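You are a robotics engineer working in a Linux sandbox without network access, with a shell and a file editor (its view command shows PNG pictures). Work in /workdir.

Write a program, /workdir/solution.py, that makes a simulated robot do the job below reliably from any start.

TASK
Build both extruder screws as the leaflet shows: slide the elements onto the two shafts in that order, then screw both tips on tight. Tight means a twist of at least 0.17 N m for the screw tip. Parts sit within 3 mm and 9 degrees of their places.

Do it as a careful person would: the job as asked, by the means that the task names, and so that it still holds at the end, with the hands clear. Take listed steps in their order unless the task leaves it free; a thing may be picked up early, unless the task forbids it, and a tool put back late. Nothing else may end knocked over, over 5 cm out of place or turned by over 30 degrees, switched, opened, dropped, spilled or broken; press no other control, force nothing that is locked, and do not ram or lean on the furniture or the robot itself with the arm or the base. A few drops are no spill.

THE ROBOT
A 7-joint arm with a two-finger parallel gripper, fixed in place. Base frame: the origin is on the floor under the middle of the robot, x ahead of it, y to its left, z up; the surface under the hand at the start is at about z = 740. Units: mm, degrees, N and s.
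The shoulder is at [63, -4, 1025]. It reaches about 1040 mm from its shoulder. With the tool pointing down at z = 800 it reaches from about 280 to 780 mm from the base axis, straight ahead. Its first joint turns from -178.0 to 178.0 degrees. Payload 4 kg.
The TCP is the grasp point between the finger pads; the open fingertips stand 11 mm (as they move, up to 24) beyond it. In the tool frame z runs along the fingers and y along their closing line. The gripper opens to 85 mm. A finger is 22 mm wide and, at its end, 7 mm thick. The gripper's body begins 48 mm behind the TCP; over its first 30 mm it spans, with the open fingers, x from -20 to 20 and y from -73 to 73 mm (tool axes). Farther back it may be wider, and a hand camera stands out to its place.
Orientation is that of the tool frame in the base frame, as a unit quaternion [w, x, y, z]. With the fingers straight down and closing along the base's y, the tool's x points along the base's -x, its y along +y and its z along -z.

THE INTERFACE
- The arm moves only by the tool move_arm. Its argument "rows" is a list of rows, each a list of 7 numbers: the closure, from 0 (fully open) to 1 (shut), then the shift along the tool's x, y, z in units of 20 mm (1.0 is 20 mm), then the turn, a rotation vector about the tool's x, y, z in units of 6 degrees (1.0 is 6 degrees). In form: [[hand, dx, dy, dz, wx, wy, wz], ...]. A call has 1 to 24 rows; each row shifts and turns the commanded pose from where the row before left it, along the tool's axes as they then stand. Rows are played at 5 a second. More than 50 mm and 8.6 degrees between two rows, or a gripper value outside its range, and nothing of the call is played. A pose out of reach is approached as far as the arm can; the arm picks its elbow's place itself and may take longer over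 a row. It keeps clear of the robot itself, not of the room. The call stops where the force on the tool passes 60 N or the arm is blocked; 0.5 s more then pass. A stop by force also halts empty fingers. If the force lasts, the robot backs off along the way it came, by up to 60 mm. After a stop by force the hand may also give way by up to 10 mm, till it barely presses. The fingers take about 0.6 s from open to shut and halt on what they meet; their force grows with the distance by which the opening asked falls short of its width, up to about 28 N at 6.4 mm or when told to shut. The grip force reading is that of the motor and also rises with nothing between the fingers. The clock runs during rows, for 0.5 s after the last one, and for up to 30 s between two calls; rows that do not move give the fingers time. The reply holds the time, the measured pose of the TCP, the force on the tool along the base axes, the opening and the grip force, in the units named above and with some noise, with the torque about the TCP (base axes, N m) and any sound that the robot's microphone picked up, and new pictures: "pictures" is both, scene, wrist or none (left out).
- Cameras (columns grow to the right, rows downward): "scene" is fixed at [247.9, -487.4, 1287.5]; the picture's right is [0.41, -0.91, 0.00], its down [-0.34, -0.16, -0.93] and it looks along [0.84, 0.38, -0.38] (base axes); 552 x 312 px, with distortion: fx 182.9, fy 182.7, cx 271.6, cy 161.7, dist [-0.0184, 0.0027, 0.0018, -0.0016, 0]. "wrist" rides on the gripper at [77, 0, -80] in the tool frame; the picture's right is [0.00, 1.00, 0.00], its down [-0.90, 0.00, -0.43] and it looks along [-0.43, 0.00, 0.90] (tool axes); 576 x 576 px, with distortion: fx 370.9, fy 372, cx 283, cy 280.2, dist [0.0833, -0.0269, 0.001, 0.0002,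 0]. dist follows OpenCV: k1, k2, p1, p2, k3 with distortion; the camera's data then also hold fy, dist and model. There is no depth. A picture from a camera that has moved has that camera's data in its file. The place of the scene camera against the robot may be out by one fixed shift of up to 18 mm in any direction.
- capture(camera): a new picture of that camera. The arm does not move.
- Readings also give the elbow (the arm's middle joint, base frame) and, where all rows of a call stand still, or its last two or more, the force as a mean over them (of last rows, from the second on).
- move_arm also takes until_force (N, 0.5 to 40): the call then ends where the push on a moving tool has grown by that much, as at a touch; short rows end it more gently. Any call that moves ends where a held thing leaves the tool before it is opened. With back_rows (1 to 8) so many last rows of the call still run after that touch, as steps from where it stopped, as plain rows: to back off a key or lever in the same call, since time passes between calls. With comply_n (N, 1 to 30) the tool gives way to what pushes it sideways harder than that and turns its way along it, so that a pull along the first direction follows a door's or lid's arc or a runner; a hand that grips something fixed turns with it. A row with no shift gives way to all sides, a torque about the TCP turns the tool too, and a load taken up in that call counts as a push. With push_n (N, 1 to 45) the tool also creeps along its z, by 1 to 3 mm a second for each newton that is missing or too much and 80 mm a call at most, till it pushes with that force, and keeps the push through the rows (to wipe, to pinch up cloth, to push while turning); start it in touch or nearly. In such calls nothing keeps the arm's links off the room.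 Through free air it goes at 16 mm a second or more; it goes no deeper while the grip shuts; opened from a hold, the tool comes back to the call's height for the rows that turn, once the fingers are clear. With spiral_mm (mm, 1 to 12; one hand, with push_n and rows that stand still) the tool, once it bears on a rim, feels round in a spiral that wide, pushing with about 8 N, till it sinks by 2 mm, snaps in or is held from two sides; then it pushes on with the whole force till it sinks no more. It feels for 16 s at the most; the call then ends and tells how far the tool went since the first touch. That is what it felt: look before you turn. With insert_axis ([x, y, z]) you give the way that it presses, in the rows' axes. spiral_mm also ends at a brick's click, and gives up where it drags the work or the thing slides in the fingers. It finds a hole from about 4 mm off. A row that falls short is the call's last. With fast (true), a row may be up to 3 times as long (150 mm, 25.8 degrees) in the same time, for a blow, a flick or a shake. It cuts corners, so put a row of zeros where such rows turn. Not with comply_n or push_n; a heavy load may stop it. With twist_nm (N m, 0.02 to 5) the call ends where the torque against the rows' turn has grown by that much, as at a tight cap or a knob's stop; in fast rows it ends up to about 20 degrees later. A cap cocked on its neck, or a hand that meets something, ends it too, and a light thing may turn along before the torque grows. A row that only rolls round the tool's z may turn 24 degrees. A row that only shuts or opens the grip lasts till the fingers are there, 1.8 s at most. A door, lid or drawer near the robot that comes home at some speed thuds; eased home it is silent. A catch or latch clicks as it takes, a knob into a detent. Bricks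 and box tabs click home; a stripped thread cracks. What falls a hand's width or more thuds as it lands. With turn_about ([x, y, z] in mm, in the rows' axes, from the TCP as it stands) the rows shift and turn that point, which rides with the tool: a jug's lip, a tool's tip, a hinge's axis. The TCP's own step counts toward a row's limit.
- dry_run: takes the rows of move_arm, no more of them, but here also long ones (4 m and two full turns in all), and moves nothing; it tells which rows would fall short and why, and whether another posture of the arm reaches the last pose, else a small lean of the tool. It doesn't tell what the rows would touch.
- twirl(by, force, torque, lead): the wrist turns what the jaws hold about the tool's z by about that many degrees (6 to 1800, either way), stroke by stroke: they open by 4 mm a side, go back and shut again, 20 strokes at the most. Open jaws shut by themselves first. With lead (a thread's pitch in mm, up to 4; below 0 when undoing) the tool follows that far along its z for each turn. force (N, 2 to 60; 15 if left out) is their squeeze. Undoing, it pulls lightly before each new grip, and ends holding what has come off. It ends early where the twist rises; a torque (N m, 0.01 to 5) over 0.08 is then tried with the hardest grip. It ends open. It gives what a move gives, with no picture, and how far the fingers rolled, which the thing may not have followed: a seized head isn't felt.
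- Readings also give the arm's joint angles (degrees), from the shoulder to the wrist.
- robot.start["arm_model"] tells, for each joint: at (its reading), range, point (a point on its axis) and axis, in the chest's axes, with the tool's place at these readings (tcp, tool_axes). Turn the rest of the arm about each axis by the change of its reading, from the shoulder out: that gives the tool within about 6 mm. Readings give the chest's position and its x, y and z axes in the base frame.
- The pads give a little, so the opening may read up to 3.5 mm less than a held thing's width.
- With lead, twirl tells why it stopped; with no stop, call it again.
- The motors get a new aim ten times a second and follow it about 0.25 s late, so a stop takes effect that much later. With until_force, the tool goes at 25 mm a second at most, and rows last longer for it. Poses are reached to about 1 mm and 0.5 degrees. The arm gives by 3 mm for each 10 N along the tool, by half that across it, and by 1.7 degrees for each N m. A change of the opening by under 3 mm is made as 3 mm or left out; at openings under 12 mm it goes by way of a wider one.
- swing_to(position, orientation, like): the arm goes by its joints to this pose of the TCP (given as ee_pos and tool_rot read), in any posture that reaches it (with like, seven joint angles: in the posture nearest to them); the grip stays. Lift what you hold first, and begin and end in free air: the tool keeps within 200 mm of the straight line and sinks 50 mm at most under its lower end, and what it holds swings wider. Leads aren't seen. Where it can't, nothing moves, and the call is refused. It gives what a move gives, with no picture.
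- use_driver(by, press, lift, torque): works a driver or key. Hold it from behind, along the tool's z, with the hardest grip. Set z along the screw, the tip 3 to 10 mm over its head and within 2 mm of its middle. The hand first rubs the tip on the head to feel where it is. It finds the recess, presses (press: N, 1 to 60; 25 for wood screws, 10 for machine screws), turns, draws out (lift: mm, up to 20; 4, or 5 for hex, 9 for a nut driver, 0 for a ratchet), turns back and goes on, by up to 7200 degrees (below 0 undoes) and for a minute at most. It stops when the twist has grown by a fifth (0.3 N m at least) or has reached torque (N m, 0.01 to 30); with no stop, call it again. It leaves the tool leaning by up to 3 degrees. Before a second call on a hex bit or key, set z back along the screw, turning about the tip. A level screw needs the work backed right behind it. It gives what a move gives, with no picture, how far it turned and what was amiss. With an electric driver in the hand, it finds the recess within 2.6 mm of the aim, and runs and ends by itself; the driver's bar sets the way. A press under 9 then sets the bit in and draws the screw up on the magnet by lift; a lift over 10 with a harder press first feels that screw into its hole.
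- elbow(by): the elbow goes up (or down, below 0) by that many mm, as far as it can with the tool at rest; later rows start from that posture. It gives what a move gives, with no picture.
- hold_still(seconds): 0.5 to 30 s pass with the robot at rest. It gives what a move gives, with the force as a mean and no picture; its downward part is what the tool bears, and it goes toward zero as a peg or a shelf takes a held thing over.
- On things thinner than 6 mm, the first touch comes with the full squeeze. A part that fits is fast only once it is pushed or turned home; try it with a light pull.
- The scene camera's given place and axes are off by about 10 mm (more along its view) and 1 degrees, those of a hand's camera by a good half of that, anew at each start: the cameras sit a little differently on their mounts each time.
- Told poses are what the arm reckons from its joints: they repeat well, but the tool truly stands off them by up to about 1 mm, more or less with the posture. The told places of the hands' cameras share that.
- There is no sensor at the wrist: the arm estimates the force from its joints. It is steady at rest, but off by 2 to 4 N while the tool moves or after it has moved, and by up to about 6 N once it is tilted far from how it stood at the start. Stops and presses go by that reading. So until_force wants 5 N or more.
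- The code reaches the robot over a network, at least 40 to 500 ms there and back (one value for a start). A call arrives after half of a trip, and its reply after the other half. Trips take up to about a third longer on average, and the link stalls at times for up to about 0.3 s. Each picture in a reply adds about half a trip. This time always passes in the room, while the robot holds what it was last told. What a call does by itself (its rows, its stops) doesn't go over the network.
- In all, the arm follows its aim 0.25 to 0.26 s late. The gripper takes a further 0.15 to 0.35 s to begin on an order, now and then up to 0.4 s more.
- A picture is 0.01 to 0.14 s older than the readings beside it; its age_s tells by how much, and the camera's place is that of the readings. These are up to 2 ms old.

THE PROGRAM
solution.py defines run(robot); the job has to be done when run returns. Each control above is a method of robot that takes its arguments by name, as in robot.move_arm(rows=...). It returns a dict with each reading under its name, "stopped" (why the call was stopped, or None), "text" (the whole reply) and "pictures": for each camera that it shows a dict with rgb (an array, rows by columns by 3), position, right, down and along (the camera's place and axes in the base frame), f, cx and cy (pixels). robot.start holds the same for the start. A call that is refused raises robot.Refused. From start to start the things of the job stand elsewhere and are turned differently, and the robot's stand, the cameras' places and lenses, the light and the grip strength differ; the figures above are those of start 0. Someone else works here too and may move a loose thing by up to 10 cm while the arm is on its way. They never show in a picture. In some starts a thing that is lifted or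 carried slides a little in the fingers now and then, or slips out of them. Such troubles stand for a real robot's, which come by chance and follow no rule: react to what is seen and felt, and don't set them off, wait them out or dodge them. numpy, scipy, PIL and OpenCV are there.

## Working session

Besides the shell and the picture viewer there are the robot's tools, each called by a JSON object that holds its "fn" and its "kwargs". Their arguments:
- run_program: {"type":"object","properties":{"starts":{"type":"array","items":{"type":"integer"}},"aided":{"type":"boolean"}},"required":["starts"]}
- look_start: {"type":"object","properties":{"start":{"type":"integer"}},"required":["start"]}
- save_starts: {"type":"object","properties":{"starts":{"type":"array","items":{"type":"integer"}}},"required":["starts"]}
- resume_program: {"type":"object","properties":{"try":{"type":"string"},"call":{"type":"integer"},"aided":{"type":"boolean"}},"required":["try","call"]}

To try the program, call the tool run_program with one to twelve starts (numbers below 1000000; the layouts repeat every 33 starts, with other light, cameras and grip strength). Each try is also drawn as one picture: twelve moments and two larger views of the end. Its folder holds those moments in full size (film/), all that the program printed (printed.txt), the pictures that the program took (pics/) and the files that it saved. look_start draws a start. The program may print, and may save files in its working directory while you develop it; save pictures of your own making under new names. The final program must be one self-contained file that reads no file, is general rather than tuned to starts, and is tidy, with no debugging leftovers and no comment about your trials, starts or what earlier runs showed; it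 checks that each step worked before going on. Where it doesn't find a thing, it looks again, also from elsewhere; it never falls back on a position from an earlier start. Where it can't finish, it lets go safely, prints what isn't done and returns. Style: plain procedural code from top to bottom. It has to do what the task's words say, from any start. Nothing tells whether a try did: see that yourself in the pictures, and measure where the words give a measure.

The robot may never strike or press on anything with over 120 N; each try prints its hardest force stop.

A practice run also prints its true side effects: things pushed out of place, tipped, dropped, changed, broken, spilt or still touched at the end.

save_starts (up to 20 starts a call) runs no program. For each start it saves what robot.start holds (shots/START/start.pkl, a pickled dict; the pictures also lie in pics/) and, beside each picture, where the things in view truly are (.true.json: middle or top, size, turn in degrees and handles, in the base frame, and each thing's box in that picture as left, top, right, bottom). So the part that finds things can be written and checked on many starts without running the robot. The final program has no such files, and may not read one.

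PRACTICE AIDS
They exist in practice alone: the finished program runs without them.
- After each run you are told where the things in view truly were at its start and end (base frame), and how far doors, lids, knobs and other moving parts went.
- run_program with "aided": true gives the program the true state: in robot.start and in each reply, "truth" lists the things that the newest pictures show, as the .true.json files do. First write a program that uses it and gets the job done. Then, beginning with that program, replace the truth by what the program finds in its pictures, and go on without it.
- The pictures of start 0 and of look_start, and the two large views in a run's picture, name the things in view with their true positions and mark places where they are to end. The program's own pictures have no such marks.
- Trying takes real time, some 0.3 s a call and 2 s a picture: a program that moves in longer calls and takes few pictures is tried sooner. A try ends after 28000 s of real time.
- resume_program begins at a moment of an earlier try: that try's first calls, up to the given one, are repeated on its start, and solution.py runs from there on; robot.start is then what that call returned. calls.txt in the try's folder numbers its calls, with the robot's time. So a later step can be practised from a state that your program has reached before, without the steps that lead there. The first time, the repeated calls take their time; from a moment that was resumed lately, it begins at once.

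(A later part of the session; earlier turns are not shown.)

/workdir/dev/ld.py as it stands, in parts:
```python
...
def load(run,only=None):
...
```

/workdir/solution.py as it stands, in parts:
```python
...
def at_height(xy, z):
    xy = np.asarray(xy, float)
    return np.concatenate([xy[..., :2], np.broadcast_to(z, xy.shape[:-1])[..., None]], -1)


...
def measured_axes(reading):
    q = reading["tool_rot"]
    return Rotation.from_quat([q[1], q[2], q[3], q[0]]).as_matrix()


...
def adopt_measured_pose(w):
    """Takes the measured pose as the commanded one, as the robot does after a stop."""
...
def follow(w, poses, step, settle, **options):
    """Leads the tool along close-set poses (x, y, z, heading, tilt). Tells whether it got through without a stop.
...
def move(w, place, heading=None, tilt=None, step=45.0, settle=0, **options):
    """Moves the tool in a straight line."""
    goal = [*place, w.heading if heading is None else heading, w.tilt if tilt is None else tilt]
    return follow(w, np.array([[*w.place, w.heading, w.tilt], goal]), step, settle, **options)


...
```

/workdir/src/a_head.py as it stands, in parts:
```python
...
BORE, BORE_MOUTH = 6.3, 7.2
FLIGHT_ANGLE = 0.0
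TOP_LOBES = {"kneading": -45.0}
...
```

```bash
cd /workdir && f=runs/026_start6/trace.txt; sed -n 426,435p $f | cut -c1-260; echo ...; sed -n 494,520p $f | cut -c1-260; sed -n 566,578p $f | cut -c1-260;  cat runs/026_start6/printed.txt | tail -5; ls runs/026_start6 runs/026_start6/film
```

```text
319 VIEW 73 measure_in_hand<screw_tip [('tip', [638.0, 136.0, 981.0], 157.0, 0)]
   # measure tip [637.5 135.8] z967.5 -> [637.  136.2] yaw0.0 c1.00 s0.93  TRUE [('tip', [638.0, 136.0, 981.0], 157.0, 0)]
320  travel<screw_tip t621.6 r627.5 [640.3, -4.6, 992.2] h79 t0 F[0.5, -0.6, 1.0] Tz-0.04 w23.7 g38.6 j[7, 40, 16, 59, -10, 82, 86]   
      tip [(-137.0, 980.0)]
321  find_stub<screw_tip t622.7 r628.7 [639.5, -3.7, 967.4] h80 t0 F[-0.2, 0.7, 0.3] Tz-0.02 w23.7 g37.9 j[7, 41, 15, 62, -10, 78, 87]   
      tip [(-136.0, 955.0)]
322  lower<find_stub t624.8 r630.5 [640.8, -5.0, 959.8] h80 t-0 F[-2.0, -0.8, 2.1] Tz0.03 w23.7 g39.2 j[6, 41, 15, 63, -10, 77, 87] {'until_force': 8} stopped in row 7: the force on the tool changed by as much as was asked; the commanded pose now lies on the r
      tip [(-136.0, 948.0)]
323  find_stub<screw_tip t625.5 r631.4 [640.8, -4.3, 967.2] h80 t0 F[-0.3, -0.1, 0.3] Tz-0.11 w23.7 g39.3 j[6, 41, 15, 62, -10, 78, 87]   
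      tip [(-136.0, 955.0)]
...
358  find_stub<screw_tip t678.6 r691.0 [640.1, -4.6, 968.1] h79 t-0 F[-0.4, -1.4, -0.2] Tz0.1 w24.0 g39.0 j[6, 41, 13, 62, -8, 78, 85]   
      tip [(83.0, 956.0)]
359  lower<find_stub t681.3 r694.1 [639.9, -5.6, 955.1] h79 t-0 F[-3.1, -1.9, 2.2] Tz0.05 w24.0 g38.8 j[6, 41, 13, 64, -8, 76, 86] {'until_force': 8} stopped in row 10: the force on the tool changed by as much as was asked; the commanded pose now lies on the r
      tip [(84.0, 943.0)]
360  screw_tip<fit_part t686.2 r700.9 [639.9, -4.5, 954.3] h-80 t-0 F[-1.1, -1.6, 5.4] Tz0.13 w24.0 g38.4 j[21, 46, 48, 65, -33, 82, -59]   
      tip [(-75.0, 942.0)]
361 hold_still holds_against_pull<screw_tip t687.3 r702.7 [639.9, -4.5, 954.3] h-80 t-0 F[-1.1, -1.6, 5.6] Tz0.11 w24.0 g39.2 j[21, 46, 48, 65, -33, 82, -59] {'seconds': 0.5}  
      tip [(-75.0, 942.0)]
362  holds_against_pull<screw_tip t688.5 r704.5 [639.9, -4.5, 954.4] h-80 t-0 F[1.0, -1.3, -6.8] Tz0.05 w24.0 g38.7 j[21, 46, 48, 65, -33, 82, -59]   
      tip [(-75.0, 942.0)]
363  holds_against_pull<screw_tip t689.8 r706.3 [639.9, -4.5, 954.4] h-80 t-0 F[-1.2, -0.5, 2.7] Tz0.07 w24.0 g38.8 j[21, 46, 48, 65, -33, 82, -58]   
      tip [(-75.0, 942.0)]
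364  roll<regrip_tip t693.9 r710.4 [639.9, -4.6, 952.4] h120 t0 F[0.2, -0.8, 0.9] Tz0.01 w36.8 g0.0 j[-26, 56, -66, 62, 49, 88, 92]   
      tip [(-75.0, 942.0)]
365  regrip_tip<screw_tip t694.6 r711.0 [640.4, -4.5, 950.3] h120 t0 F[-2.0, -1.0, 2.1] Tz-0.02 w36.8 g0.0 j[-26, 56, -66, 62, 49, 88, 92]   
      tip [(-75.0, 942.0)]
366  roll<screw_tip t699.7 r719.6 [639.6, -5.6, 949.8] h-121 t-0 F[-4.5, -4.2, 1.0] Tz0.01 w23.7 g39.0 j[27, 52, 64, 66, -45, 87, -92]   
      tip [(45.0, 941.0)]
367  roll<regrip_tip t705.1 r724.0 [640.1, -4.0, 950.8] h120 t0 F[-0.3, 0.0, 1.8] Tz-0.04 w37.8 g0.1 j[-26, 55, -65, 62, 48, 87, 92]   
      tip [(45.0, 941.0)]
368  regrip_tip<screw_tip t705.9 r724.6 [640.0, -3.5, 950.6] h120 t0 F[-0.2, -0.1, 2.0] Tz-0.02 w37.8 g0.0 j[-26, 55, -64, 62, 48, 87, 92]   
      tip [(45.0, 941.0)]
369  roll<screw_tip t711.2 r732.8 [639.4, -5.9, 950.3] h-121 t-0 F[-3.7, -3.3, 1.3] Tz-0.09 w23.7 g39.0 j[28, 54, 70, 66, -50, 90, -89]   
      tip [(165.0, 940.0)]
370  roll<regrip_tip t716.4 r738.2 [640.3, -4.0, 950.8] h120 t0 F[-0.5, -0.4, 1.2] Tz-0.1 w37.8 g0.0 j[-26, 56, -66, 62, 49, 88, 91]   
      tip [(165.0, 940.0)]
371  regrip_tip<screw_tip t717.2 r738.7 [640.1, -3.8, 950.5] h120 t0 F[-0.3, -0.4, 1.4] Tz-0.1 w37.8 g0.1 j[-26, 56, -66, 62, 49, 88, 91]   
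394  set_opening<screw_tip t792.9 r850.6 [640.7, -4.3, 950.6] h50 t-0 F[0.5, -2.6, 2.8] Tz0.07 w24.0 g38.8 j[-27, 59, -73, 62, 55, 91, 19]   
      tip [(16.0, 937.0)]
395  screw_tip<fit_part t794.4 r854.2 [639.7, -5.2, 950.2] h27 t-0 F[-1.5, -1.7, 1.0] Tz-0.1 w23.7 g38.8 j[-26, 57, -69, 62, 51, 89, -3] {'twist_nm': 0.2} stopped in row 5: the torque grew by the amount asked; the commanded pose is now the measured one ['stopp
      tip [(16.0, 937.0)]
396  set_opening<screw_tip t796.2 r857.2 [639.7, -5.2, 950.2] h27 t-0 F[-0.9, -1.1, 0.9] Tz-0.06 w36.8 g0.0 j[-26, 57, -69, 62, 51, 89, -3]   
      tip [(16.0, 937.0)]
397  rise<travel t797.0 r857.9 [640.0, -4.9, 992.0] h27 t-0 F[-1.1, 0.2, 1.5] Tz0.02 w36.8 g0.0 j[-25, 55, -71, 57, 51, 95, -1]   
398 elbow travel<look_along t799.8 r860.1 [640.0, -4.8, 992.1] h27 t-0 F[-0.8, -0.3, 0.3] Tz-0.13 w36.8 g0.0 j[-4, 40, -8, 58, 6, 82, 24] {'by': 300}  
399  travel<look_along t802.0 r862.9 [559.2, -147.3, 992.2] h50 t43 F[-0.7, 0.6, 1.2] Tz-0.24 w36.8 g0.0 j[-68, 39, -46, 91, -19, 54, 92]   
400 VIEW 77 look_along<look_at_shafts 
   # fit_part tip 0 DONE
   # choose_part tip [508. 105.] doubt2.0 h13 t0 back0.0 cost0.0 room68.4 direct1
401  travel<hover t805.1 r866.5 [506.8, 105.0, 993.3] h13 t0 F[-0.2, -1.1, 1.9] Tz0.03 w36.8 g0.0 j[16, 23, 5, 88, -2, 69, 2]   
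Both screws are built and their tips are tight.
runs/026_start6:
calls.txt
film
film.png
log.pkl
pics
printed.txt
solution.py
trace.txt

runs/026_start6/film:
00_0s.png
01_42s.png
02_68s.png
03_108s.png
04_156s.png
05_225s.png
06_284s.png
07_400s.png
08_553s.png
09_728s.png
10_809s.png
11_938s.png
```

```bash
cd /workdir && f=runs/026_start6/trace.txt; sed -n 430,477p $f | cut -c1-120 | grep -A1 "lower<" | grep tip; for d in runs/026_start* runs/022_*; do echo $d; grep -B2 -A1 "lower<find_stub" $d/trace.txt | grep -A1 "lower<find_stub.* t-\?0 F" | cut -c1-90 | paste - - | grep -v "^--" | head -4; done 2>/dev/null | head -70
```

```text
      tip [(-136.0, 948.0)]
      tip [(-136.0, 949.0)]
      tip [(-138.0, 949.0)]
      tip [(-138.0, 949.0)]
      tip [(-137.0, 949.0)]
      tip [(-138.0, 949.0)]
      tip [(-138.0, 949.0)]
runs/026_start0
317  lower<find_stub t625.8 r613.3 [590.0, 45.8, 954.5] h85 t0 F[1.4, -1.3, 0.2] Tz-0.1 w2	      tip [(-109.0, 943.0)]
      tip [(15.0, 943.0)]	
runs/026_start1
314  lower<find_stub t615.2 r654.4 [640.4, 46.9, 954.5] h84 t0 F[-0.8, -1.5, 1.3] Tz0.26 w	      tip [(107.0, 943.0)]
      tip [(57.0, 943.0)]	
runs/026_start2
runs/026_start25
337  lower<find_stub t628.9 r623.4 [590.3, 45.9, 954.9] h85 t-0 F[1.1, -0.5, 2.3] Tz0.03 w	      tip [(110.0, 943.0)]
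      tip [(100.0, 943.0)]	
runs/026_start28
runs/026_start3
313  lower<find_stub t665.2 r636.8 [589.9, 94.7, 955.0] h90 t0 F[-1.1, -0.3, 2.6] Tz0.3 w2	      tip [(-36.0, 943.0)]
      tip [(-24.0, 943.0)]	
runs/026_start4
333  lower<find_stub t784.4 r717.4 [590.1, 197.1, 955.4] h100 t-0 F[-0.8, 1.5, 0.3] Tz0.12	      tip [(163.0, 943.0)]
runs/026_start5
311  lower<find_stub t592.5 r623.8 [589.9, 195.6, 954.7] h100 t0 F[0.1, 1.4, 1.9] Tz0.13 w	      tip [(81.0, 943.0)]
      tip [(129.0, 943.0)]	
runs/026_start6
322  lower<find_stub t624.8 r630.5 [640.8, -5.0, 959.8] h80 t-0 F[-2.0, -0.8, 2.1] Tz0.03 	      tip [(-136.0, 948.0)]
      tip [(-136.0, 949.0)]	--
328  lower<find_stub t632.5 r639.3 [639.9, -6.6, 961.3] h79 t0 F[-0.8, 0.2, 0.6] Tz-0.12 w	      tip [(-138.0, 949.0)]
      tip [(-138.0, 949.0)]	--
runs/026_start7
334  lower<find_stub t771.8 r710.4 [640.1, -3.8, 954.3] h80 t-0 F[1.6, -0.1, 0.7] Tz0.18 w	      tip [(30.0, 943.0)]
      tip [(-26.0, 943.0)]	
runs/026_start8
311  lower<find_stub t594.1 r636.2 [590.7, 45.4, 954.9] h85 t0 F[-2.0, -0.5, 1.3] Tz0.13 w	      tip [(169.0, 943.0)]
      tip [(136.0, 943.0)]	
runs/026_start9
331  lower<find_stub t664.2 r679.5 [640.0, -4.5, 954.6] h79 t0 F[0.9, -1.9, -1.1] Tz0.09 w	      tip [(170.0, 943.0)]
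      tip [(-130.0, 943.0)]	
runs/022_start15
323  lower<find_stub t541.1 r369.2 [690.5, 45.3, 956.1] h84 t0 F[-1.0, 1.8, 6.7] Tz0.0 w23	      tip [(-53.0, 943.0)]
      tip [(105.0, 943.0)]	
runs/022_start17
371  lower<find_stub t670.7 r443.8 [540.0, 95.1, 955.3] h91 t0 F[-0.3, -2.7, 2.4] Tz0.21 w	      tip [(-25.0, 943.0)]
      tip [(-133.0, 943.0)]	
runs/022_start23
364  lower<find_stub t711.0 r463.3 [483.9, -350.3, 955.8] h40 t0 F[2.4, -0.7, 1.0] Tz-0.04	      tip [(-160.0, 943.0)]
      tip [(0.0, 943.0)]	
runs/022_start28
```

```bash
cd /workdir && python3 - <<'E'
import pickle,numpy as np
L=pickle.load(open('runs/026_start6/log.pkl','rb'))
for i in (72,73,74,75,76,77):
    v=L[i]; print(i,v['tag'],np.round(v['tcp'],1))
    for t in v['truth']:
        if 'tip' in t['name'] or 'shaft' in t['name'] or 'stand' in t['name']: print('    ',t)
E
```

```text
72 ['pick', 'fit_part', '_run_code'] [637.5 135.8 811. ]
     {'name': 'screw tip', 'centre': [638.0, 135.0, 754.0], 'size': [24.0, 24.0, 28.0], 'yaw': 157.0, 'tilt': 0, 'foot_top_z': [740.0, 768.0]}
     {'name': 'screw tip', 'centre': [592.0, -232.0, 754.0], 'size': [24.0, 24.0, 28.0], 'yaw': -20.0, 'tilt': 0, 'foot_top_z': [740.0, 768.0]}
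73 ['measure_in_hand', 'screw_tip', 'fit_part'] [637.5 135.8 993.5]
     {'name': 'screw tip', 'centre': [638.0, 136.0, 981.0], 'size': [24.0, 24.0, 28.0], 'yaw': 157.0, 'tilt': 0, 'foot_top_z': [967.0, 995.0]}
     {'name': 'screw tip', 'centre': [592.0, -232.0, 754.0], 'size': [24.0, 24.0, 28.0], 'yaw': -20.0, 'tilt': 0, 'foot_top_z': [740.0, 768.0]}
74 ['pick', 'fit_part', '_run_code'] [ 590.8 -231.2  991.5]
     {'name': 'screw tip', 'centre': [509.0, 105.0, 754.0], 'size': [24.0, 24.0, 28.0], 'yaw': 156.0, 'tilt': 0, 'foot_top_z': [740.0, 768.0]}
     {'name': 'screw tip', 'centre': [592.0, -232.0, 754.0], 'size': [24.0, 24.0, 28.0], 'yaw': -20.0, 'tilt': 0, 'foot_top_z': [740.0, 768.0]}
75 ['pick', 'fit_part', '_run_code'] [ 593.4 -230.8  810.1]
     {'name': 'screw tip', 'centre': [509.0, 105.0, 754.0], 'size': [24.0, 24.0, 28.0], 'yaw': 156.0, 'tilt': 0, 'foot_top_z': [740.0, 768.0]}
     {'name': 'screw tip', 'centre': [592.0, -232.0, 754.0], 'size': [24.0, 24.0, 28.0], 'yaw': -20.0, 'tilt': 0, 'foot_top_z': [740.0, 768.0]}
76 ['measure_in_hand', 'screw_tip', 'fit_part'] [ 590.7 -231.3  991.9]
     {'name': 'screw tip', 'centre': [509.0, 105.0, 754.0], 'size': [24.0, 24.0, 28.0], 'yaw': 156.0, 'tilt': 0, 'foot_top_z': [740.0, 768.0]}
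     {'name': 'screw tip', 'centre': [592.0, -232.0, 980.0], 'size': [24.0, 24.0, 28.0], 'yaw': -20.0, 'tilt': 0, 'foot_top_z': [966.0, 994.0]}
77 ['look_along', 'look_at_shafts', 'fit_part'] [ 559.2 -147.3  992.2]
     {'name': 'screw tip', 'centre': [509.0, 105.0, 754.0], 'size': [24.0, 24.0, 28.0], 'yaw': 156.0, 'tilt': 0, 'foot_top_z': [740.0, 768.0]}
     {'name': 'screw tip', 'centre': [640.0, -5.0, 937.0], 'size': [24.0, 24.0, 28.0], 'yaw': 16.0, 'tilt': 0, 'foot_top_z': [923.0, 951.0]}
```

```bash
cd /workdir && sed -n 320,326p runs/026_start6/calls.txt | cut -c1-200; cat > dev/e_spiral.py <<'E'

def run(robot):
    w = SimpleNamespace(robot=robot, reading=robot.start, closure=1.0)
    adopt_measured_pose(w)
    def tip(): return [(t['centre'],t['yaw'],t['tilt']) for t in w.reading['truth'] if t['name']=='screw tip' and t['centre'][2]>900]
    base=w.place.copy()
    print(base)
    for off,sp in [((0,0),3),((2,0),4),((-2.5,2),4),((0,-3.5),5),((3,3),5)]:
        move(w,at_height(w.place,968),step=5,settle=1)
        move(w,np.r_[640+off[0],-4.8+off[1],968],80,0,step=5,settle=1)
        follow(w,np.array([[*w.place,80,0],[*w.place[:2],950,80,0]]),2,0,until_force=8)
        t0=w.reading['time']; print(off,'touch',w.reading['ee_pos'],tip())
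        w.reading=robot.move_arm(rows=[[1,0,0,0,0,0,0]]*2,push_n=8,spiral_mm=sp)
        print('   ',w.reading['time']-t0,w.reading['ee_pos'],w.reading['ft_force'],w.reading['stopped'],tip(),w.reading['width'], measured_axes(w.reading)[:,2].round(3))
        print('   ',[l for l in w.reading['text'].split('\n') if 'spiral' in l or 'sank' in l or 'felt' in l])
        adopt_measured_pose(w)
E
cat src/[a-z]_*.py dev/e_spiral.py > solution.py
```

```text
320 621.6 s move_arm
321 622.7 s move_arm
322 624.8 s move_arm
323 625.5 s move_arm
324 626.5 s move_arm
325 628.6 s move_arm
326 629.4 s move_arm
```

{"fn": "resume_program", "kwargs": {"try": "026_start6", "call": 399, "aided": true}}

```text
start 6: the program ran to its end; ended at 850 s after 21 calls; force stops 0; side effects: ext feed10 is still touched; ext tip1 is still touched; picture: runs/028_start6/film.png
truly, at the start (base frame, mm): conveying element middle [671.0, 189.0, 753.0], turned -165.0 degrees; kneading block middle [744.0, 3.0, 750.0], turned 8.0 degrees; reverse element middle [482.0, 12.0, 747.0], turned 26.0 degrees; conveying element middle [593.0, 254.0, 753.0], turned 4.0 degrees; mixing element middle [741.0, 180.0, 748.0], turned 91.0 degrees; kneading block middle [730.0, 286.0, 750.0], turned 167.0 degrees; conveying element middle [697.0, 360.0, 753.0], turned 108.0 degrees; conveying element middle [564.0, -166.0, 753.0], turned -86.0 degrees; kneading block middle [658.0, -190.0, 750.0], turned -106.0 degrees; reverse element middle [549.0, 20.0, 747.0], turned -62.0 degrees; conveying element middle [403.0, -317.0, 753.0], turned -36.0 degrees; mixing element middle [814.0, -138.0, 748.0], turned 142.0 degrees; kneading block middle [560.0, -96.0, 750.0], turned 93.0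 degrees; conveying element middle [479.0, -319.0, 753.0], turned 129.0 degrees; screw tip middle [638.0, 135.0, 754.0], turned 157.0 degrees; screw tip middle [592.0, -232.0, 754.0], turned -20.0 degrees
truly, at the end (base frame, mm): conveying element middle [640.0, -5.0, 789.0], turned 88.0 degrees; kneading block middle [640.0, -5.0, 812.0], turned -92.0 degrees; reverse element middle [640.0, -5.0, 829.0], turned -92.0 degrees; conveying element middle [640.0, -95.0, 911.0], turned 90.0 degrees; mixing element middle [640.0, -5.0, 870.0], turned 87.0 degrees; kneading block middle [640.0, -95.0, 812.0], turned -91.0 degrees; conveying element middle [640.0, -5.0, 849.0], turned 88.0 degrees; conveying element middle [640.0, -5.0, 911.0], turned -94.0 degrees; kneading block middle [640.0, -5.0, 888.0], turned -94.0 degrees; reverse element middle [640.0, -95.0, 829.0], turned -90.0 degrees; conveying element middle [640.0, -95.0, 789.0], turned 90.0 degrees; mixing element middle [640.0, -95.0, 870.0], turned -150.0 degrees; kneading block middle [640.0, -95.0, 888.0], turned 90.0 degrees; conveying element middle [640.0, -95.0, 849.0], turned -90.0 degrees; screw tip middle [509.0, 105.0, 754.0], turned 156.0 degrees; screw tip middle [640.0, -5.0, 937.0], turned 17.0 degrees
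[ 559.1 -147.1  992.3]
(0, 0) touch [631.4, -20.4, 970.3] [([640.0, -5.0, 938.0], 16.0, 0)]
    3.1000000000000227 [631.4, -26.2, 961.4] [-2.1, -0.8, 2.0] stopped in row 2: it sank and bears again, or is held from two sides; the commanded pose is now the measured one [([640.0, -5.0, 938.0], 16.0, 0)] 0.0 [ 0.009 -0.008 -1.   ]
    ['stopped in row 2: it sank and bears again, or is held from two sides; the commanded pose is now the measured one']
(2, 0) touch [638.4, -21.5, 970.5] [([640.0, -5.0, 937.0], 17.0, 0)]
    4.899999999999977 [636.2, -27.8, 947.3] [-2.2, -1.2, 3.4] stopped in row 2: it sank and bears again, or is held from two sides; the commanded pose is now the measured one [([640.0, -5.0, 937.0], 17.0, 0)] 0.0 [-0.005  0.003 -1.   ]
    ['stopped in row 2: it sank and bears again, or is held from two sides; the commanded pose is now the measured one']
(-2.5, 2) touch [637.0, -21.9, 969.7] [([640.0, -5.0, 937.0], 17.0, 0)]
    3.0 [637.2, -27.5, 960.9] [-1.7, -0.8, 1.2] stopped in row 2: it sank and bears again, or is held from two sides; the commanded pose is now the measured one [([640.0, -5.0, 937.0], 17.0, 0)] 0.0 [ 0.006 -0.    -1.   ]
    ['stopped in row 2: it sank and bears again, or is held from two sides; the commanded pose is now the measured one']
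(0, -3.5) touch [638.0, -23.0, 968.0] [([640.0, -5.0, 937.0], 17.0, 0)]
    3.1000000000000227 [637.4, -27.9, 960.2] [-0.8, -1.6, 2.6] stopped in row 2: it sank and bears again, or is held from two sides; the commanded pose is now the measured one [([640.0, -5.0, 937.0], 17.0, 0)] 0.0 [ 0.005  0.004 -1.   ]
    ['stopped in row 2: it sank and bears again, or is held from two sides; the commanded pose is now the measured one']
(3, 3) touch [637.9, -23.0, 968.1] [([640.0, -5.0, 937.0], 17.0, 0)]
    4.2999999999999545 [636.9, -27.8, 947.6] [-2.0, -0.4, 3.4] stopped in row 2: it sank and bears again, or is held from two sides; the commanded pose is now the measured one [([640.0, -5.0, 937.0], 17.0, 0)] 0.0 [ 0.003 -0.003 -1.   ]
    ['stopped in row 2: it sank and bears again, or is held from two sides; the commanded pose is now the measured one']
```

{"fn": "resume_program", "kwargs": {"try": "026_start6", "call": 322, "aided": true}}

```text
start 6: the program ran to its end; ended at 691 s after 20 calls; force stops 0; side effects: ext tip0 is still touched; picture: runs/029_start6/film.png
truly, at the start (base frame, mm): conveying element middle [671.0, 189.0, 753.0], turned -165.0 degrees; kneading block middle [744.0, 3.0, 750.0], turned 8.0 degrees; reverse element middle [482.0, 12.0, 747.0], turned 26.0 degrees; conveying element middle [593.0, 254.0, 753.0], turned 4.0 degrees; mixing element middle [741.0, 180.0, 748.0], turned 91.0 degrees; kneading block middle [730.0, 286.0, 750.0], turned 167.0 degrees; conveying element middle [697.0, 360.0, 753.0], turned 108.0 degrees; conveying element middle [564.0, -166.0, 753.0], turned -86.0 degrees; kneading block middle [658.0, -190.0, 750.0], turned -106.0 degrees; reverse element middle [549.0, 20.0,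 747.0], turned -62.0 degrees; conveying element middle [403.0, -317.0, 753.0], turned -36.0 degrees; mixing element middle [814.0, -138.0, 748.0], turned 142.0 degrees; kneading block middle [560.0, -96.0, 750.0], turned 93.0 degrees; conveying element middle [479.0, -319.0, 753.0], turned 129.0 degrees; screw tip middle [638.0, 135.0, 754.0], turned 157.0 degrees; screw tip middle [592.0, -232.0, 754.0], turned -20.0 degrees
truly, at the end (base frame, mm): conveying element middle [640.0, -5.0, 789.0], turned 90.0 degrees; kneading block middle [640.0, -5.0, 812.0], turned -90.0 degrees; reverse element middle [640.0, -5.0, 829.0], turned -90.0 degrees; conveying element middle [640.0, -95.0, 911.0], turned 90.0 degrees; mixing element middle [640.0, -5.0, 870.0], turned 90.0 degrees; kneading block middle [640.0, -95.0, 812.0], turned -91.0 degrees; conveying element middle [640.0, -5.0, 849.0], turned 90.0 degrees; conveying element middle [640.0, -4.0, 911.0], turned -90.0 degrees; kneading block middle [640.0, -4.0, 888.0], turned -90.0 degrees; reverse element middle [640.0, -95.0, 829.0], turned -90.0 degrees; conveying element middle [640.0, -95.0, 789.0], turned 90.0 degrees; mixing element middle [640.0, -95.0, 870.0], turned -150.0 degrees; kneading block middle [640.0, -95.0, 888.0], turned 90.0 degrees; conveying element middle [640.0, -95.0, 849.0], turned -90.0 degrees; screw tip middle [640.0, -5.0, 943.0], turned -147.0 degrees; screw tip middle [592.0, -232.0, 754.0], turned -20.0 degrees
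[640.7  -4.9 959.8]
(0, 0) touch [639.9, -5.3, 955.0] [([640.0, -5.0, 943.0], -136.0, 0)]
    7.300000000000068 [639.9, -5.4, 954.5] [-0.4, -1.1, 2.3] stopped in row 2: it sank and bears again, or is held from two sides; the commanded pose is now the measured one [([640.0, -5.0, 943.0], -137.0, 0)] 23.7 [-0.001  0.004 -1.   ]
    ['stopped in row 2: it sank and bears again, or is held from two sides; the commanded pose is now the measured one']
(2, 0) touch [640.1, -4.8, 954.2] [([640.0, -5.0, 943.0], -139.0, 0)]
    17.199999999999932 [639.9, -4.8, 952.5] [-3.4, 0.2, 8.6] None [([640.0, -5.0, 943.0], -145.0, 0)] 23.0 [ 0.001 -0.007 -1.   ]
    []
(-2.5, 2) touch [635.7, -3.9, 980.8] [([640.0, -5.0, 943.0], -145.0, 0)]
    7.100000000000023 [628.5, -1.6, 974.5] [-1.1, 0.4, 2.4] stopped in row 2: it sank and bears again, or is held from two sides; the commanded pose is now the measured one [([640.0, -5.0, 943.0], -145.0, 0)] 0.0 [ 0.008 -0.001 -1.   ]
    ['stopped in row 2: it sank and bears again, or is held from two sides; the commanded pose is now the measured one']
(0, -3.5) touch [629.0, -2.9, 974.9] [([640.0, -5.0, 943.0], -145.0, 0)]
    8.899999999999977 [619.0, -6.1, 962.6] [-1.4, -0.1, 1.0] stopped in row 2: it sank and bears again, or is held from two sides; the commanded pose is now the measured one [([640.0, -5.0, 943.0], -145.0, 0)] 0.0 [-0.004  0.005 -1.   ]
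    ['stopped in row 2: it sank and bears again, or is held from two sides; the commanded pose is now the measured one']
(3, 3) touch [623.3, -5.0, 969.7] [([640.0, -5.0, 943.0], -147.0, 0)]
    2.8999999999999773 [619.6, -4.5, 963.7] [-2.1, 0.0, 2.0] stopped in row 2: it sank and bears again, or is held from two sides; the commanded pose is now the measured one [([640.0, -5.0, 943.0], -147.0, 0)] 0.0 [ 0.01   0.001 -1.   ]
    ['stopped in row 2: it sank and bears again, or is held from two sides; the commanded pose is now the measured one']
```

```bash
cd /workdir && cat > dev/e_spiral.py <<'E'

def run(robot):
    w = SimpleNamespace(robot=robot, reading=robot.start, closure=1.0)
    adopt_measured_pose(w)
    def tip(): return [(t['centre'],t['yaw'],t['tilt']) for t in w.reading['truth'] if t['name']=='screw tip' and t['centre'][2]>900]
    t0=w.reading['time']; print('touch',w.reading['ee_pos'],tip())
    w.reading=robot.move_arm(rows=[[1,0,0,0,0,0,0]]*2,push_n=8,spiral_mm=6)
    print('   ',w.reading['time']-t0,w.reading['ee_pos'],w.reading['ft_force'],w.reading['stopped'],tip(),w.reading['width'], measured_axes(w.reading)[:,2].round(3))
    print(w.reading['text'])
E
cat src/[a-z]_*.py dev/e_spiral.py > solution.py
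```

```text
(no output)
```

{"fn": "resume_program", "kwargs": {"try": "026_start6", "call": 325, "aided": true}}

```text
start 6: the program ran to its end; ended at 633 s after 1 calls; force stops 0; side effects: ext tip0 is still touched; picture: runs/030_start6/film.png
truly, at the start (base frame, mm): conveying element middle [671.0, 189.0, 753.0], turned -165.0 degrees; kneading block middle [744.0, 3.0, 750.0], turned 8.0 degrees; reverse element middle [482.0, 12.0, 747.0], turned 26.0 degrees; conveying element middle [593.0, 254.0, 753.0], turned 4.0 degrees; mixing element middle [741.0, 180.0, 748.0], turned 91.0 degrees; kneading block middle [730.0, 286.0, 750.0], turned 167.0 degrees; conveying element middle [697.0, 360.0, 753.0], turned 108.0 degrees; conveying element middle [564.0, -166.0, 753.0], turned -86.0 degrees; kneading block middle [658.0, -190.0, 750.0], turned -106.0 degrees; reverse element middle [549.0, 20.0, 747.0], turned -62.0 degrees; conveying element middle [403.0, -317.0, 753.0], turned -36.0 degrees; mixing element middle [814.0, -138.0, 748.0], turned 142.0 degrees; kneading block middle [560.0, -96.0, 750.0], turned 93.0 degrees; conveying element middle [479.0, -319.0, 753.0], turned 129.0 degrees; screw tip middle [638.0, 135.0, 754.0], turned 157.0 degrees; screw tip middle [592.0, -232.0, 754.0], turned -20.0 degrees
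truly, at the end (base frame, mm): conveying element middle [640.0, -5.0, 789.0], turned 90.0 degrees; kneading block middle [640.0, -5.0, 812.0], turned -90.0 degrees; reverse element middle [640.0, -5.0, 829.0], turned -90.0 degrees; conveying element middle [640.0, -95.0, 911.0], turned 90.0 degrees; mixing element middle [640.0, -5.0, 870.0], turned 90.0 degrees; kneading block middle [640.0, -95.0, 812.0], turned -91.0 degrees; conveying element middle [640.0, -5.0, 849.0], turned 90.0 degrees; conveying element middle [640.0, -4.0, 911.0], turned -90.0 degrees; kneading block middle [640.0, -4.0, 888.0], turned -90.0 degrees; reverse element middle [640.0, -95.0, 829.0], turned -90.0 degrees; conveying element middle [640.0, -95.0, 789.0], turned 90.0 degrees; mixing element middle [640.0, -95.0, 870.0], turned -150.0 degrees; kneading block middle [640.0, -95.0, 888.0], turned 90.0 degrees; conveying element middle [640.0, -95.0, 849.0], turned -90.0 degrees; screw tip middle [640.0, -5.0, 943.0], turned -137.0 degrees; screw tip middle [592.0, -232.0, 754.0], turned -20.0 degrees
touch [641.1, -1.2, 961.2] [([641.0, -1.0, 949.0], -136.0, 0)]
    4.7999999999999545 [640.0, -5.2, 955.0] [-0.4, -1.1, 1.6] stopped in row 2: it sank and bears again, or is held from two sides; the commanded pose is now the measured one [([640.0, -5.0, 943.0], -137.0, 0)] 23.7 [ 0.006 -0.001 -1.   ]
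time: 633.4
ee_pos: [640.0, -5.2, 955.0]
tool_rot: [0.002, 0.769, 0.639, 0.002]
ft_force: [-0.4, -1.1, 1.6]
mean force: [-0.74, -1.22, 6.99]
ft_torque: [0.28, -0.03, 0.16]
width: 23.7
gripper_force: 38.6
joint angles: [6.4, 40.8, 14.2, 64.4, -9.4, 75.5, 86.3]
elbow: [335.0, 25.1, 1342.0]
joints allow a turn about the tool's z of: [290.0, -120.0]
the tool went since the first touch: [-1.3, -3.9, -6.1]
chest position: [-0.1, -0.1, 1024.7]
chest axes: [[1.0, 0.0, 0.0], [0.0, 1.0, 0.0], [0.0, 0.0, 1.0]]
stopped in row 2: it sank and bears again, or is held from two sides; the commanded pose is now the measured one
```

{"fn": "resume_program", "kwargs": {"try": "026_start6", "call": 337, "aided": true}}

```text
start 6: the program ran to its end; ended at 654 s after 1 calls; force stops 0; side effects: ext tip0 is still touched; picture: runs/031_start6/film.png
truly, at the start (base frame, mm): conveying element middle [671.0, 189.0, 753.0], turned -165.0 degrees; kneading block middle [744.0, 3.0, 750.0], turned 8.0 degrees; reverse element middle [482.0, 12.0, 747.0], turned 26.0 degrees; conveying element middle [593.0, 254.0, 753.0], turned 4.0 degrees; mixing element middle [741.0, 180.0, 748.0], turned 91.0 degrees; kneading block middle [730.0, 286.0, 750.0], turned 167.0 degrees; conveying element middle [697.0, 360.0, 753.0], turned 108.0 degrees; conveying element middle [564.0, -166.0, 753.0], turned -86.0 degrees; kneading block middle [658.0, -190.0, 750.0], turned -106.0 degrees; reverse element middle [549.0, 20.0, 747.0], turned -62.0 degrees; conveying element middle [403.0, -317.0, 753.0], turned -36.0 degrees; mixing element middle [814.0, -138.0, 748.0], turned 142.0 degrees; kneading block middle [560.0, -96.0, 750.0], turned 93.0 degrees; conveying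 element middle [479.0, -319.0, 753.0], turned 129.0 degrees; screw tip middle [638.0, 135.0, 754.0], turned 157.0 degrees; screw tip middle [592.0, -232.0, 754.0], turned -20.0 degrees
truly, at the end (base frame, mm): conveying element middle [640.0, -5.0, 789.0], turned 90.0 degrees; kneading block middle [640.0, -5.0, 812.0], turned -90.0 degrees; reverse element middle [640.0, -5.0, 829.0], turned -90.0 degrees; conveying element middle [640.0, -95.0, 911.0], turned 90.0 degrees; mixing element middle [640.0, -5.0, 870.0], turned 90.0 degrees; kneading block middle [640.0, -95.0, 812.0], turned -91.0 degrees; conveying element middle [640.0, -5.0, 849.0], turned 90.0 degrees; conveying element middle [640.0, -4.0, 911.0], turned -90.0 degrees; kneading block middle [640.0, -4.0, 888.0], turned -90.0 degrees; reverse element middle [640.0, -95.0, 829.0], turned -90.0 degrees; conveying element middle [640.0, -95.0, 789.0], turned 90.0 degrees; mixing element middle [640.0, -95.0, 870.0], turned -150.0 degrees; kneading block middle [640.0, -95.0, 888.0], turned 90.0 degrees; conveying element middle [640.0, -95.0, 849.0], turned -90.0 degrees; screw tip middle [641.0, -1.0, 943.0], turned -145.0 degrees; screw tip middle [592.0, -232.0, 754.0], turned -20.0 degrees
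touch [641.4, 0.8, 961.2] [([642.0, 1.0, 949.0], -138.0, 0)]
    10.399999999999977 [640.2, -3.6, 954.4] [-0.3, -1.3, 2.4] stopped in row 2: it sank and bears again, or is held from two sides; the commanded pose is now the measured one [([641.0, -1.0, 943.0], -145.0, 16)] 23.7 [ 0.01  -0.002 -1.   ]
time: 654.0
ee_pos: [640.2, -3.6, 954.4]
tool_rot: [0.004, 0.768, 0.641, 0.003]
ft_force: [-0.3, -1.3, 2.4]
mean force: [-0.86, 0.48, 8.2]
ft_torque: [0.19, -0.14, -0.04]
width: 23.7
gripper_force: 38.6
joint angles: [5.8, 40.6, 12.6, 64.7, -8.3, 75.0, 85.6]
elbow: [334.0, 22.1, 1343.0]
joints allow a turn about the tool's z of: [290.0, -120.0]
the tool went since the first touch: [-1.4, -4.3, -6.7]
chest position: [-0.1, -0.1, 1024.7]
chest axes: [[1.0, 0.0, 0.0], [0.0, 1.0, 0.0], [0.0, 0.0, 1.0]]
stopped in row 2: it sank and bears again, or is held from two sides; the commanded pose is now the measured one
```

```bash
cd /workdir && for d in runs/018_start10 runs/022_* runs/026_*; do grep -B3 -i "left the\|slipp\|leaves" $d/trace.txt | grep -v "#\|VIEW\|  tip" | cut -c1-125 | sed "s|^|$(basename $d) |"; done | head -50; grep -h -o "stopped in row.*left[^;]*" runs/026_*/trace.txt | sort | uniq -c; cat dev/t32.py
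```

```text
018_start10 210 elbow travel<thread_element t403.6 [552.6, -193.7, 991.4] h34 t35 F[-0.4, -0.1, -0.6] Tz-0.09 w29.3 g21.6 j[-50, 26, -13,
018_start10 211  travel<thread_element t405.8 [554.4, 0.1, 991.5] h80 t35 F[1.6, 1.5, -1.0] Tz-0.02 w0.0 g18.3 j[-36, 33, -24, 86, -24, 6
022_start28 39  travel<thread_element t59.3 r54.7 [626.5, -59.7, 990.9] h-95 t35 F[-1.3, 0.1, -0.4] Tz0.24 w0.0 g34.4 j[24, 45, 28, 62, 1
022_start28 --
022_start28 204  pick<fit_part t351.9 r254.6 [667.9, -191.0, 765.6] h33 t35 F[0.2, 0.5, 0.5] Tz0.18 w42.0 g0.1 j[-44, 58, -22, 86, -31, 2
022_start28 205  set_opening<pick t353.2 r255.8 [667.8, -191.0, 766.0] h33 t35 F[-0.2, 0.9, 1.8] Tz0.17 w28.0 g43.1 j[-44, 58, -22, 86, -
022_start28 206  rise<pick t354.7 r256.7 [668.1, -190.0, 955.1] h33 t35 F[-0.2, -0.3, 0.3] Tz0.33 w0.0 g31.5 j[-41, 40, -17, 79, -27, 49,
026_start2 91  pick<fit_part t208.1 r239.0 [583.7, -364.0, 767.8] h10 t35 F[0.4, 2.6, -1.4] Tz0.02 w42.0 g0.0 j[-59, 56, -17, 89, -42, 2
026_start2 92  set_opening<pick t209.7 r240.6 [583.8, -364.1, 768.2] h10 t35 F[0.5, 2.6, -1.2] Tz0.02 w28.3 g25.7 j[-59, 56, -17, 89, -4
026_start2 93  rise<pick t211.5 r242.3 [582.8, -363.1, 991.2] h10 t35 F[0.0, 3.3, -0.1] Tz-0.08 w0.0 g18.6 j[-52, 35, -6, 79, -34, 51, 7
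026_start28 169  pick<fit_part t341.2 r379.0 [734.1, 100.4, 767.9] h-57 t35 F[-1.1, -0.4, -1.8] Tz0.39 w42.3 g0.0 j[37, 66, 32, 64, 8, 47
026_start28 170  set_opening<pick t342.7 r380.2 [734.1, 100.5, 768.1] h-57 t35 F[-0.9, -0.2, -1.5] Tz0.34 w28.0 g43.1 j[37, 66, 32, 64, 8
026_start28 171  rise<pick t344.1 r381.4 [733.5, 101.0, 972.0] h-57 t35 F[-1.1, 0.5, -0.7] Tz0.24 w0.0 g30.7 j[36, 51, 33, 55, 9, 68, -76
026_start4 156  pick<fit_part t373.6 r377.8 [501.2, 0.9, 768.1] h-56 t35 F[0.6, -1.2, -0.3] Tz0.19 w41.6 g0.1 j[51, 50, 40, 122, 31, 10,
026_start4 157  set_opening<pick t375.7 r379.4 [501.3, 1.1, 768.5] h-56 t35 F[0.6, -0.9, -0.2] Tz0.15 w28.8 g39.5 j[51, 50, 40, 122, 31,
026_start4 158  rise<pick t377.6 r380.9 [500.4, 0.7, 991.8] h-56 t35 F[1.8, -1.1, -0.8] Tz-0.24 w0.0 g28.7 j[51, 17, 36, 111, 32, 48, -9
026_start4 --
026_start4 380  pick<fit_part t931.3 r906.3 [490.7, 226.8, 765.7] h33 t-0 F[0.4, 1.4, 0.1] Tz0.0 w36.7 g0.0 j[28, 45, 0, 98, 0, 38, 5] {
026_start4 381  set_opening<pick t933.2 r908.3 [490.8, 226.9, 765.9] h33 t0 F[0.4, 1.9, 0.2] Tz-0.02 w23.5 g40.2 j[28, 44, 0, 98, 0, 38,
026_start4 382  rise<pick t935.3 r910.5 [490.8, 226.7, 944.9] h33 t0 F[0.2, 0.6, -0.2] Tz-0.14 w0.0 g32.0 j[28, 29, 0, 87, 0, 64, 5]  st
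      2 stopped in row 5: the held thing left the tool; the commanded pose is now the measured one ['heard: thud', 'stopped in row 5: the held thing left the tool
      2 stopped in row 5: the held thing left the tool; the commanded pose is now the measured one ['stopped in row 5: the held thing left the tool
from ld import *
rng=np.random.default_rng(0); res={}
LY=[c for c in pickle.load(open('dev/lying.pkl','rb')) if c.phase=='hover']
UP=[c for c in pickle.load(open('dev/cases.pkl','rb')) if c.phase=='hover']
for tag,C in (('ly',LY),('up',UP)):
  for c in C:
    v=c.v; rgb=v.rgb; v.rgb=rgb.astype(np.float32); g=c.xy+rng.uniform(-3,3,2)
    r=measure_lying(v.w,v,c.kind,g,9); u=measure_part(v.w,v,c.kind,g,TABLE_Z,7); v.rgb=rgb
    ax=c.T['yaw']+90 if tag=='ly' else 0
    res.setdefault((c.kind,tag),[]).append([np.linalg.norm(r.xy-c.xy),wrap(r.axis-ax,180),r.score,r.upright,r.score-r.upright,u.score if u else 0])
for k in sorted(res):
    a=np.array(res[k]); print(k,len(a),'xy,axis,score,upright,diff,uscore: min',a.min(0).round(2),'med',np.median(a,0).round(2),'max',a.max(0).round(2))
```

```bash
cd /workdir && sed -i 's/^FLIGHT_ANGLE = 0.0/FLIGHT_ANGLE = 22.0/' src/a_head.py && python3 dev/t32.py; cat dev/t26.py; cat dev/e_lay.py
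```

```text
('conveying', 'ly') 20 xy,axis,score,upright,diff,uscore: min [ 0.77 -7.73  0.67  0.36  0.03  0.  ] med [ 1.75 -0.24  0.73  0.6   0.12  0.  ] max [ 4.2  10.17  0.77  0.74  0.32  0.13]
('conveying', 'up') 33 xy,axis,score,upright,diff,uscore: min [  1.12 -87.64   0.56   0.     0.44   0.42] med [  3.94 -10.87   0.66   0.05   0.6    0.53] max [ 6.01 88.51  0.72  0.24  0.68  0.65]
('kneading', 'ly') 9 xy,axis,score,upright,diff,uscore: min [  0.38 -13.     0.8    0.76   0.01   0.  ] med [ 1.14 -1.    0.82  0.79  0.04  0.  ] max [ 2.66 10.    0.9   0.85  0.1   0.14]
('kneading', 'up') 18 xy,axis,score,upright,diff,uscore: min [  0.63 -80.     0.86   0.93  -0.11   0.2 ] med [ 1.66  6.    0.87  0.96 -0.09  0.28] max [ 2.44 88.    0.87  0.98 -0.08  0.42]
('mixing', 'ly') 6 xy,axis,score,upright,diff,uscore: min [ 0.23 -1.    0.93  0.78  0.12  0.  ] med [0.81 1.   0.94 0.8  0.14 0.  ] max [1.24 5.   0.94 0.82 0.15 0.14]
('mixing', 'up') 9 xy,axis,score,upright,diff,uscore: min [  0.19 -64.     0.65   0.83  -0.18   0.34] med [ 0.97 64.    0.68  0.85 -0.17  0.41] max [ 2.56 88.    0.69  0.87 -0.16  0.45]
('reverse', 'ly') 15 xy,axis,score,upright,diff,uscore: min [  0.42 -10.     0.91   0.75   0.12   0.  ] med [1.18 0.   0.93 0.76 0.16 0.  ] max [2.69 4.   0.93 0.8  0.18 0.16]
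('reverse', 'up') 10 xy,axis,score,upright,diff,uscore: min [  0.4  -68.     0.54   0.79  -0.25   0.33] med [  1.1  -12.     0.57   0.81  -0.24   0.37] max [ 4.79 72.    0.59  0.84 -0.23  0.46]
('tip', 'ly') 4 xy,axis,score,upright,diff,uscore: min [ 0.71 -3.    0.96  0.89  0.05  0.  ] med [ 1.58 -1.5   0.97  0.89  0.08  0.89] max [2.28 0.   0.97 0.91 0.08 0.91]
('tip', 'up') 10 xy,axis,score,upright,diff,uscore: min [  1.58 -48.     0.87   0.94  -0.09   0.94] med [ 3.22 44.    0.88  0.95 -0.08  0.95] max [ 4.76 72.    0.89  0.97 -0.06  0.96]
from ld import *
import ld
C=[c for c in pickle.load(open('dev/cases.pkl','rb')) if c.phase!='shaft']
# per-run systematic offset from the elements
off={}
for c in C:
    if c.kind in('conveying',) and c.phase!='hover':
        rgb=c.v.rgb; c.v.rgb=rgb.astype(np.float32); off.setdefault(c.v.run,[]).append(measure_part(c.v.w,c.v,c.kind,c.xy,c.tz,5).xy-c.xy); c.v.rgb=rgb
off={k:np.median(v,0) for k,v in off.items()}
C=[c for c in C if c.kind=='tip']
for c in C: c.v.rgb=c.v.rgb.astype(np.float32)
for ld.TW in (0,.2,.4):
  rng=np.random.default_rng(0)
  for ph in('hover','near','hand'):
    o=[]
    for c in C:
        if c.phase!=ph: continue
        v=c.v; r=measure_part(v.w,v,'tip',c.xy+rng.uniform(-4,4,2),c.tz,7); e=r.xy-c.xy-off[v.run]
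        n=measure_part(v.w,v,'tip',c.xy+direction(rng.uniform(0,360))*rng.uniform(13,30),c.tz,7)
        o.append([e@direction(v.heading),e@direction(v.heading+90),r.score,n.score])
    o=np.array(o); print(ld.TW,ph,'mean',o.mean(0).round(2),'absmax',np.abs(o).max(0).round(2),'min score %.2f'%o[:,2].min())
def _run(robot):
    first_view = make_view(robot.start["pictures"]["wrist"], robot.start)
    w = SimpleNamespace(robot=robot, reading=robot.start, closure=0.0, mount=np.zeros(6), stand=None, leaflet=None,
                        camera_in_tool=(first_view.place - first_view.tcp) @ first_view.tool, shafts=None, stack_top=[SEAT_Z, SEAT_Z], parts=[])
    adopt_measured_pose(w); survey(w, first_view); rng=np.random.default_rng(int(abs(first_view.rgb.mean())*100))
    global choose_grasp, all_round
    def choose_grasp(w,part,tables):
        O=[o for t in (-32.,52.) for o in clear_grasps(w,part,_all(part.xy),t,0.,2*RADIUS[part.kind])]
        for o in O: o.release_tilt=o.tilt+(90 if o.tilt<0 else -90)
        return min(O,key=lambda o:o.cost,default=None)
    _all=all_round
    def all_round(xy): return azimuth(xy)+np.array([rng.uniform(-100,100)])
    for kind in ['conveying','kneading','conveying','tip','reverse','conveying','mixing','kneading','conveying','tip','mixing','reverse']:
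        c=[(p,choose_grasp(w,p,{})) for p in w.parts if p.kind==kind and not getattr(p,'laid',0)]
        c=[x for x in c if x[1] and x[1].cost<6]
        if not c: continue
        part,g=min(c,key=lambda x:np.linalg.norm(x[0].xy-[480,0]))
        g=pick(w,part,g,{})
        if not g or not is_held(w,g): continue
        set_aside(w,g); p=w.parts[-1]; p.laid=1; axis=w.heading
        for tilt,H in ((0. if kind=='tip' else 35.,azimuth(p.xy)+rng.uniform(-60,60,8)),(rng.choice([-32.,0.,35.,52.]),azimuth(p.xy)+wrap(axis+np.array([0,180])-azimuth(p.xy)))):
            O=clear_grasps(w,p,H,tilt,0.,29.)
            if not O: continue
            o=min(O,key=lambda o:o.cost); hover(w,o,p.xy); v=take_view(w)
            T=min([t for t in v.truth if t['name'] in KIND],key=lambda t:np.linalg.norm(t['centre'][:2]-p.xy))
            if tilt==35.: TR.write('LAID %s %s\n'%(axis,T))
            p.xy=np.array(T['centre'][:2]); LOG[-1]['calls'].append((kind,p.xy,TABLE_Z,axis))
            descend(w,tcp_for_foot(o,p.xy+rng.uniform(-3,3,2),TABLE_Z+45,o.heading),o.tilt); take_view(w); LOG[-1]['calls'].append((kind,p.xy,TABLE_Z,axis))
    rise(w)
```

```bash
cd /workdir && cat dev/t35.py; echo; cat dev/t35b.py; cat dev/t36.py
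```

```text
from ds import *
def band(v,xy,z0,z1):
    pl,_=camera_pose(v,v.w.mount); a=np.degrees(np.arctan2(*(pl[:2]-xy)[::-1]))
    z=np.arange(z0,z1,1.); P=at_height(np.broadcast_to(xy+11*direction(a+np.arange(-60,61,6)),(len(z),21,2)),z[:,None])
    return np.log(sample(v.blur,project(v,v.w.mount,P))/v.white+.08)
tops=np.r_[776,776+np.cumsum([HEIGHT[k] for k in ORDER+['tip']])]; R={}
for run in sorted(glob.glob('runs/026_*'))+RUNS[1:]:
    V=list(views(run,lambda v:'look_at_shafts' in v.tag))
    for v in V: v.blur=cv2.GaussianBlur(v.rgb,(0,0),2.); v.white=table_colour(v); v.rgb=None
    for a,b in zip(V,V[1:]):
        for sh in (0,1):
            xy=from_frame(a.stand,SHAFTS[sh]); z0=a.stack_top[sh]; i=int(np.argmin(np.abs(tops-z0)))
            if i>7: continue
            st=lambda z0,z1:np.median(np.abs(band(b,xy,z0,z1)-band(a,xy,z0,z1)).max(-1))
            pos=b.stack_top[sh]>z0
            R.setdefault((i,'pos' if pos else 'neg'),[]).append(st(z0+3,tops[i+1]+3))
            if pos and i<7: R.setdefault((i,'top'),[]).append(st(935,950))
for i in range(8): print(i,*['%s %.2f-%.2f'%(k,min(R[i,k]),max(R[i,k])) for k in('pos','neg','top') if (i,k) in R])

from ds import *
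def band(v,xy,z0,z1):
    pl,_=camera_pose(v,v.w.mount); a=np.degrees(np.arctan2(*(pl[:2]-xy)[::-1]))
    z=np.arange(z0,z1,1.); P=at_height(np.broadcast_to(xy+11*direction(a+np.arange(-60,61,6)),(len(z),21,2)),z[:,None])
    return np.log(sample(v.blur,project(v,v.w.mount,P))/v.white+.08)
tops=np.r_[776,776+np.cumsum([HEIGHT[k] for k in ORDER+['tip']])]; R={}
for run in sorted(glob.glob('runs/026_*'))+RUNS[1:]:
    V=list(views(run,lambda v:'look_at_shafts' in v.tag))
    for v in V: v.blur=cv2.GaussianBlur(v.rgb,(0,0),2.); v.white=table_colour(v); v.rgb=None
    for a,b in zip(V,V[1:]):
        for sh in (0,1):
            xy=from_frame(a.stand,SHAFTS[sh]); z0=a.stack_top[sh]; i=int(np.argmin(np.abs(tops-z0)))
            if i>7: continue
            st=lambda z0,z1:np.median(np.abs(band(b,xy,z0,z1)-band(a,xy,z0,z1)).max(-1))
            D=lambda z0,z1:np.abs(band(b,xy,z0,z1)-band(a,xy,z0,z1)).max(-1)
            t=tops[i+1]; side=lambda d,q:min(np.percentile(d[:,:7],q),np.percentile(d[:,-7:],q))
            pos=b.stack_top[sh]>z0
            R.setdefault((i,'pos' if pos else 'neg'),[]).append([np.percentile(D(z0+3,t+20),75),np.percentile(D(z0+3,t+30),80),side(D(z0+3,t+25),70),side(D(z0+3,t+25),85),np.percentile(D(z0,t+10),85)])
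            if pos and i<7: R.setdefault((i,'top'),[]).append(st(935,950))
for i in range(8): print(i,np.min(R[i,'pos'],0).round(2),np.max(R[i,'neg'],0).round(2))
from ds import *
import re
for run in sum([sorted(glob.glob(a)) for a in sys.argv[1:]],[]):
    L=pickle.load(open(run+'/log.pkl','rb')); o=[]
    for d in L:
        for kind,xy,z,reach in d['calls']:
            T=[t for t in d['truth'] or [] if t['name'] in KIND and np.linalg.norm(t['centre'][:2]-xy)<18 and abs(t['foot_top_z'][0]-z)<20]
            if z>800 and T: t=T[0]; o.append([t['centre'][2]-HEIGHT[kind]/2-z,np.linalg.norm(t['centre'][:2]-xy),min(t['tilt'],180-t['tilt'])])
    o=np.array(o); tr=open(run+'/trace.txt').read()
    S=re.findall(r'# thread_element True seat(\d+) foot\[\s*\S+\s+\S+\s+([\d.]+)',tr); dz=[float(b)-float(a) for a,b in S if float(a)>=836]
    print(run[5:],'dz',o[:,0].min().round(1),o[:,0].max().round(1),'xy',o[:,1].max().round(1),'tilt',o[:,2].max(),'| stub tries',tr.count('lower<find_stub'),'twists',tr.count('lower<thread_element')-len(S)-len(dz),'seat err',np.round([min(dz),max(dz)],1),'picks none',tr.count('# pick None'),'aside',tr.count('set_opening<set_aside'),'conf',len(re.findall('twist_nm',tr)))
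```

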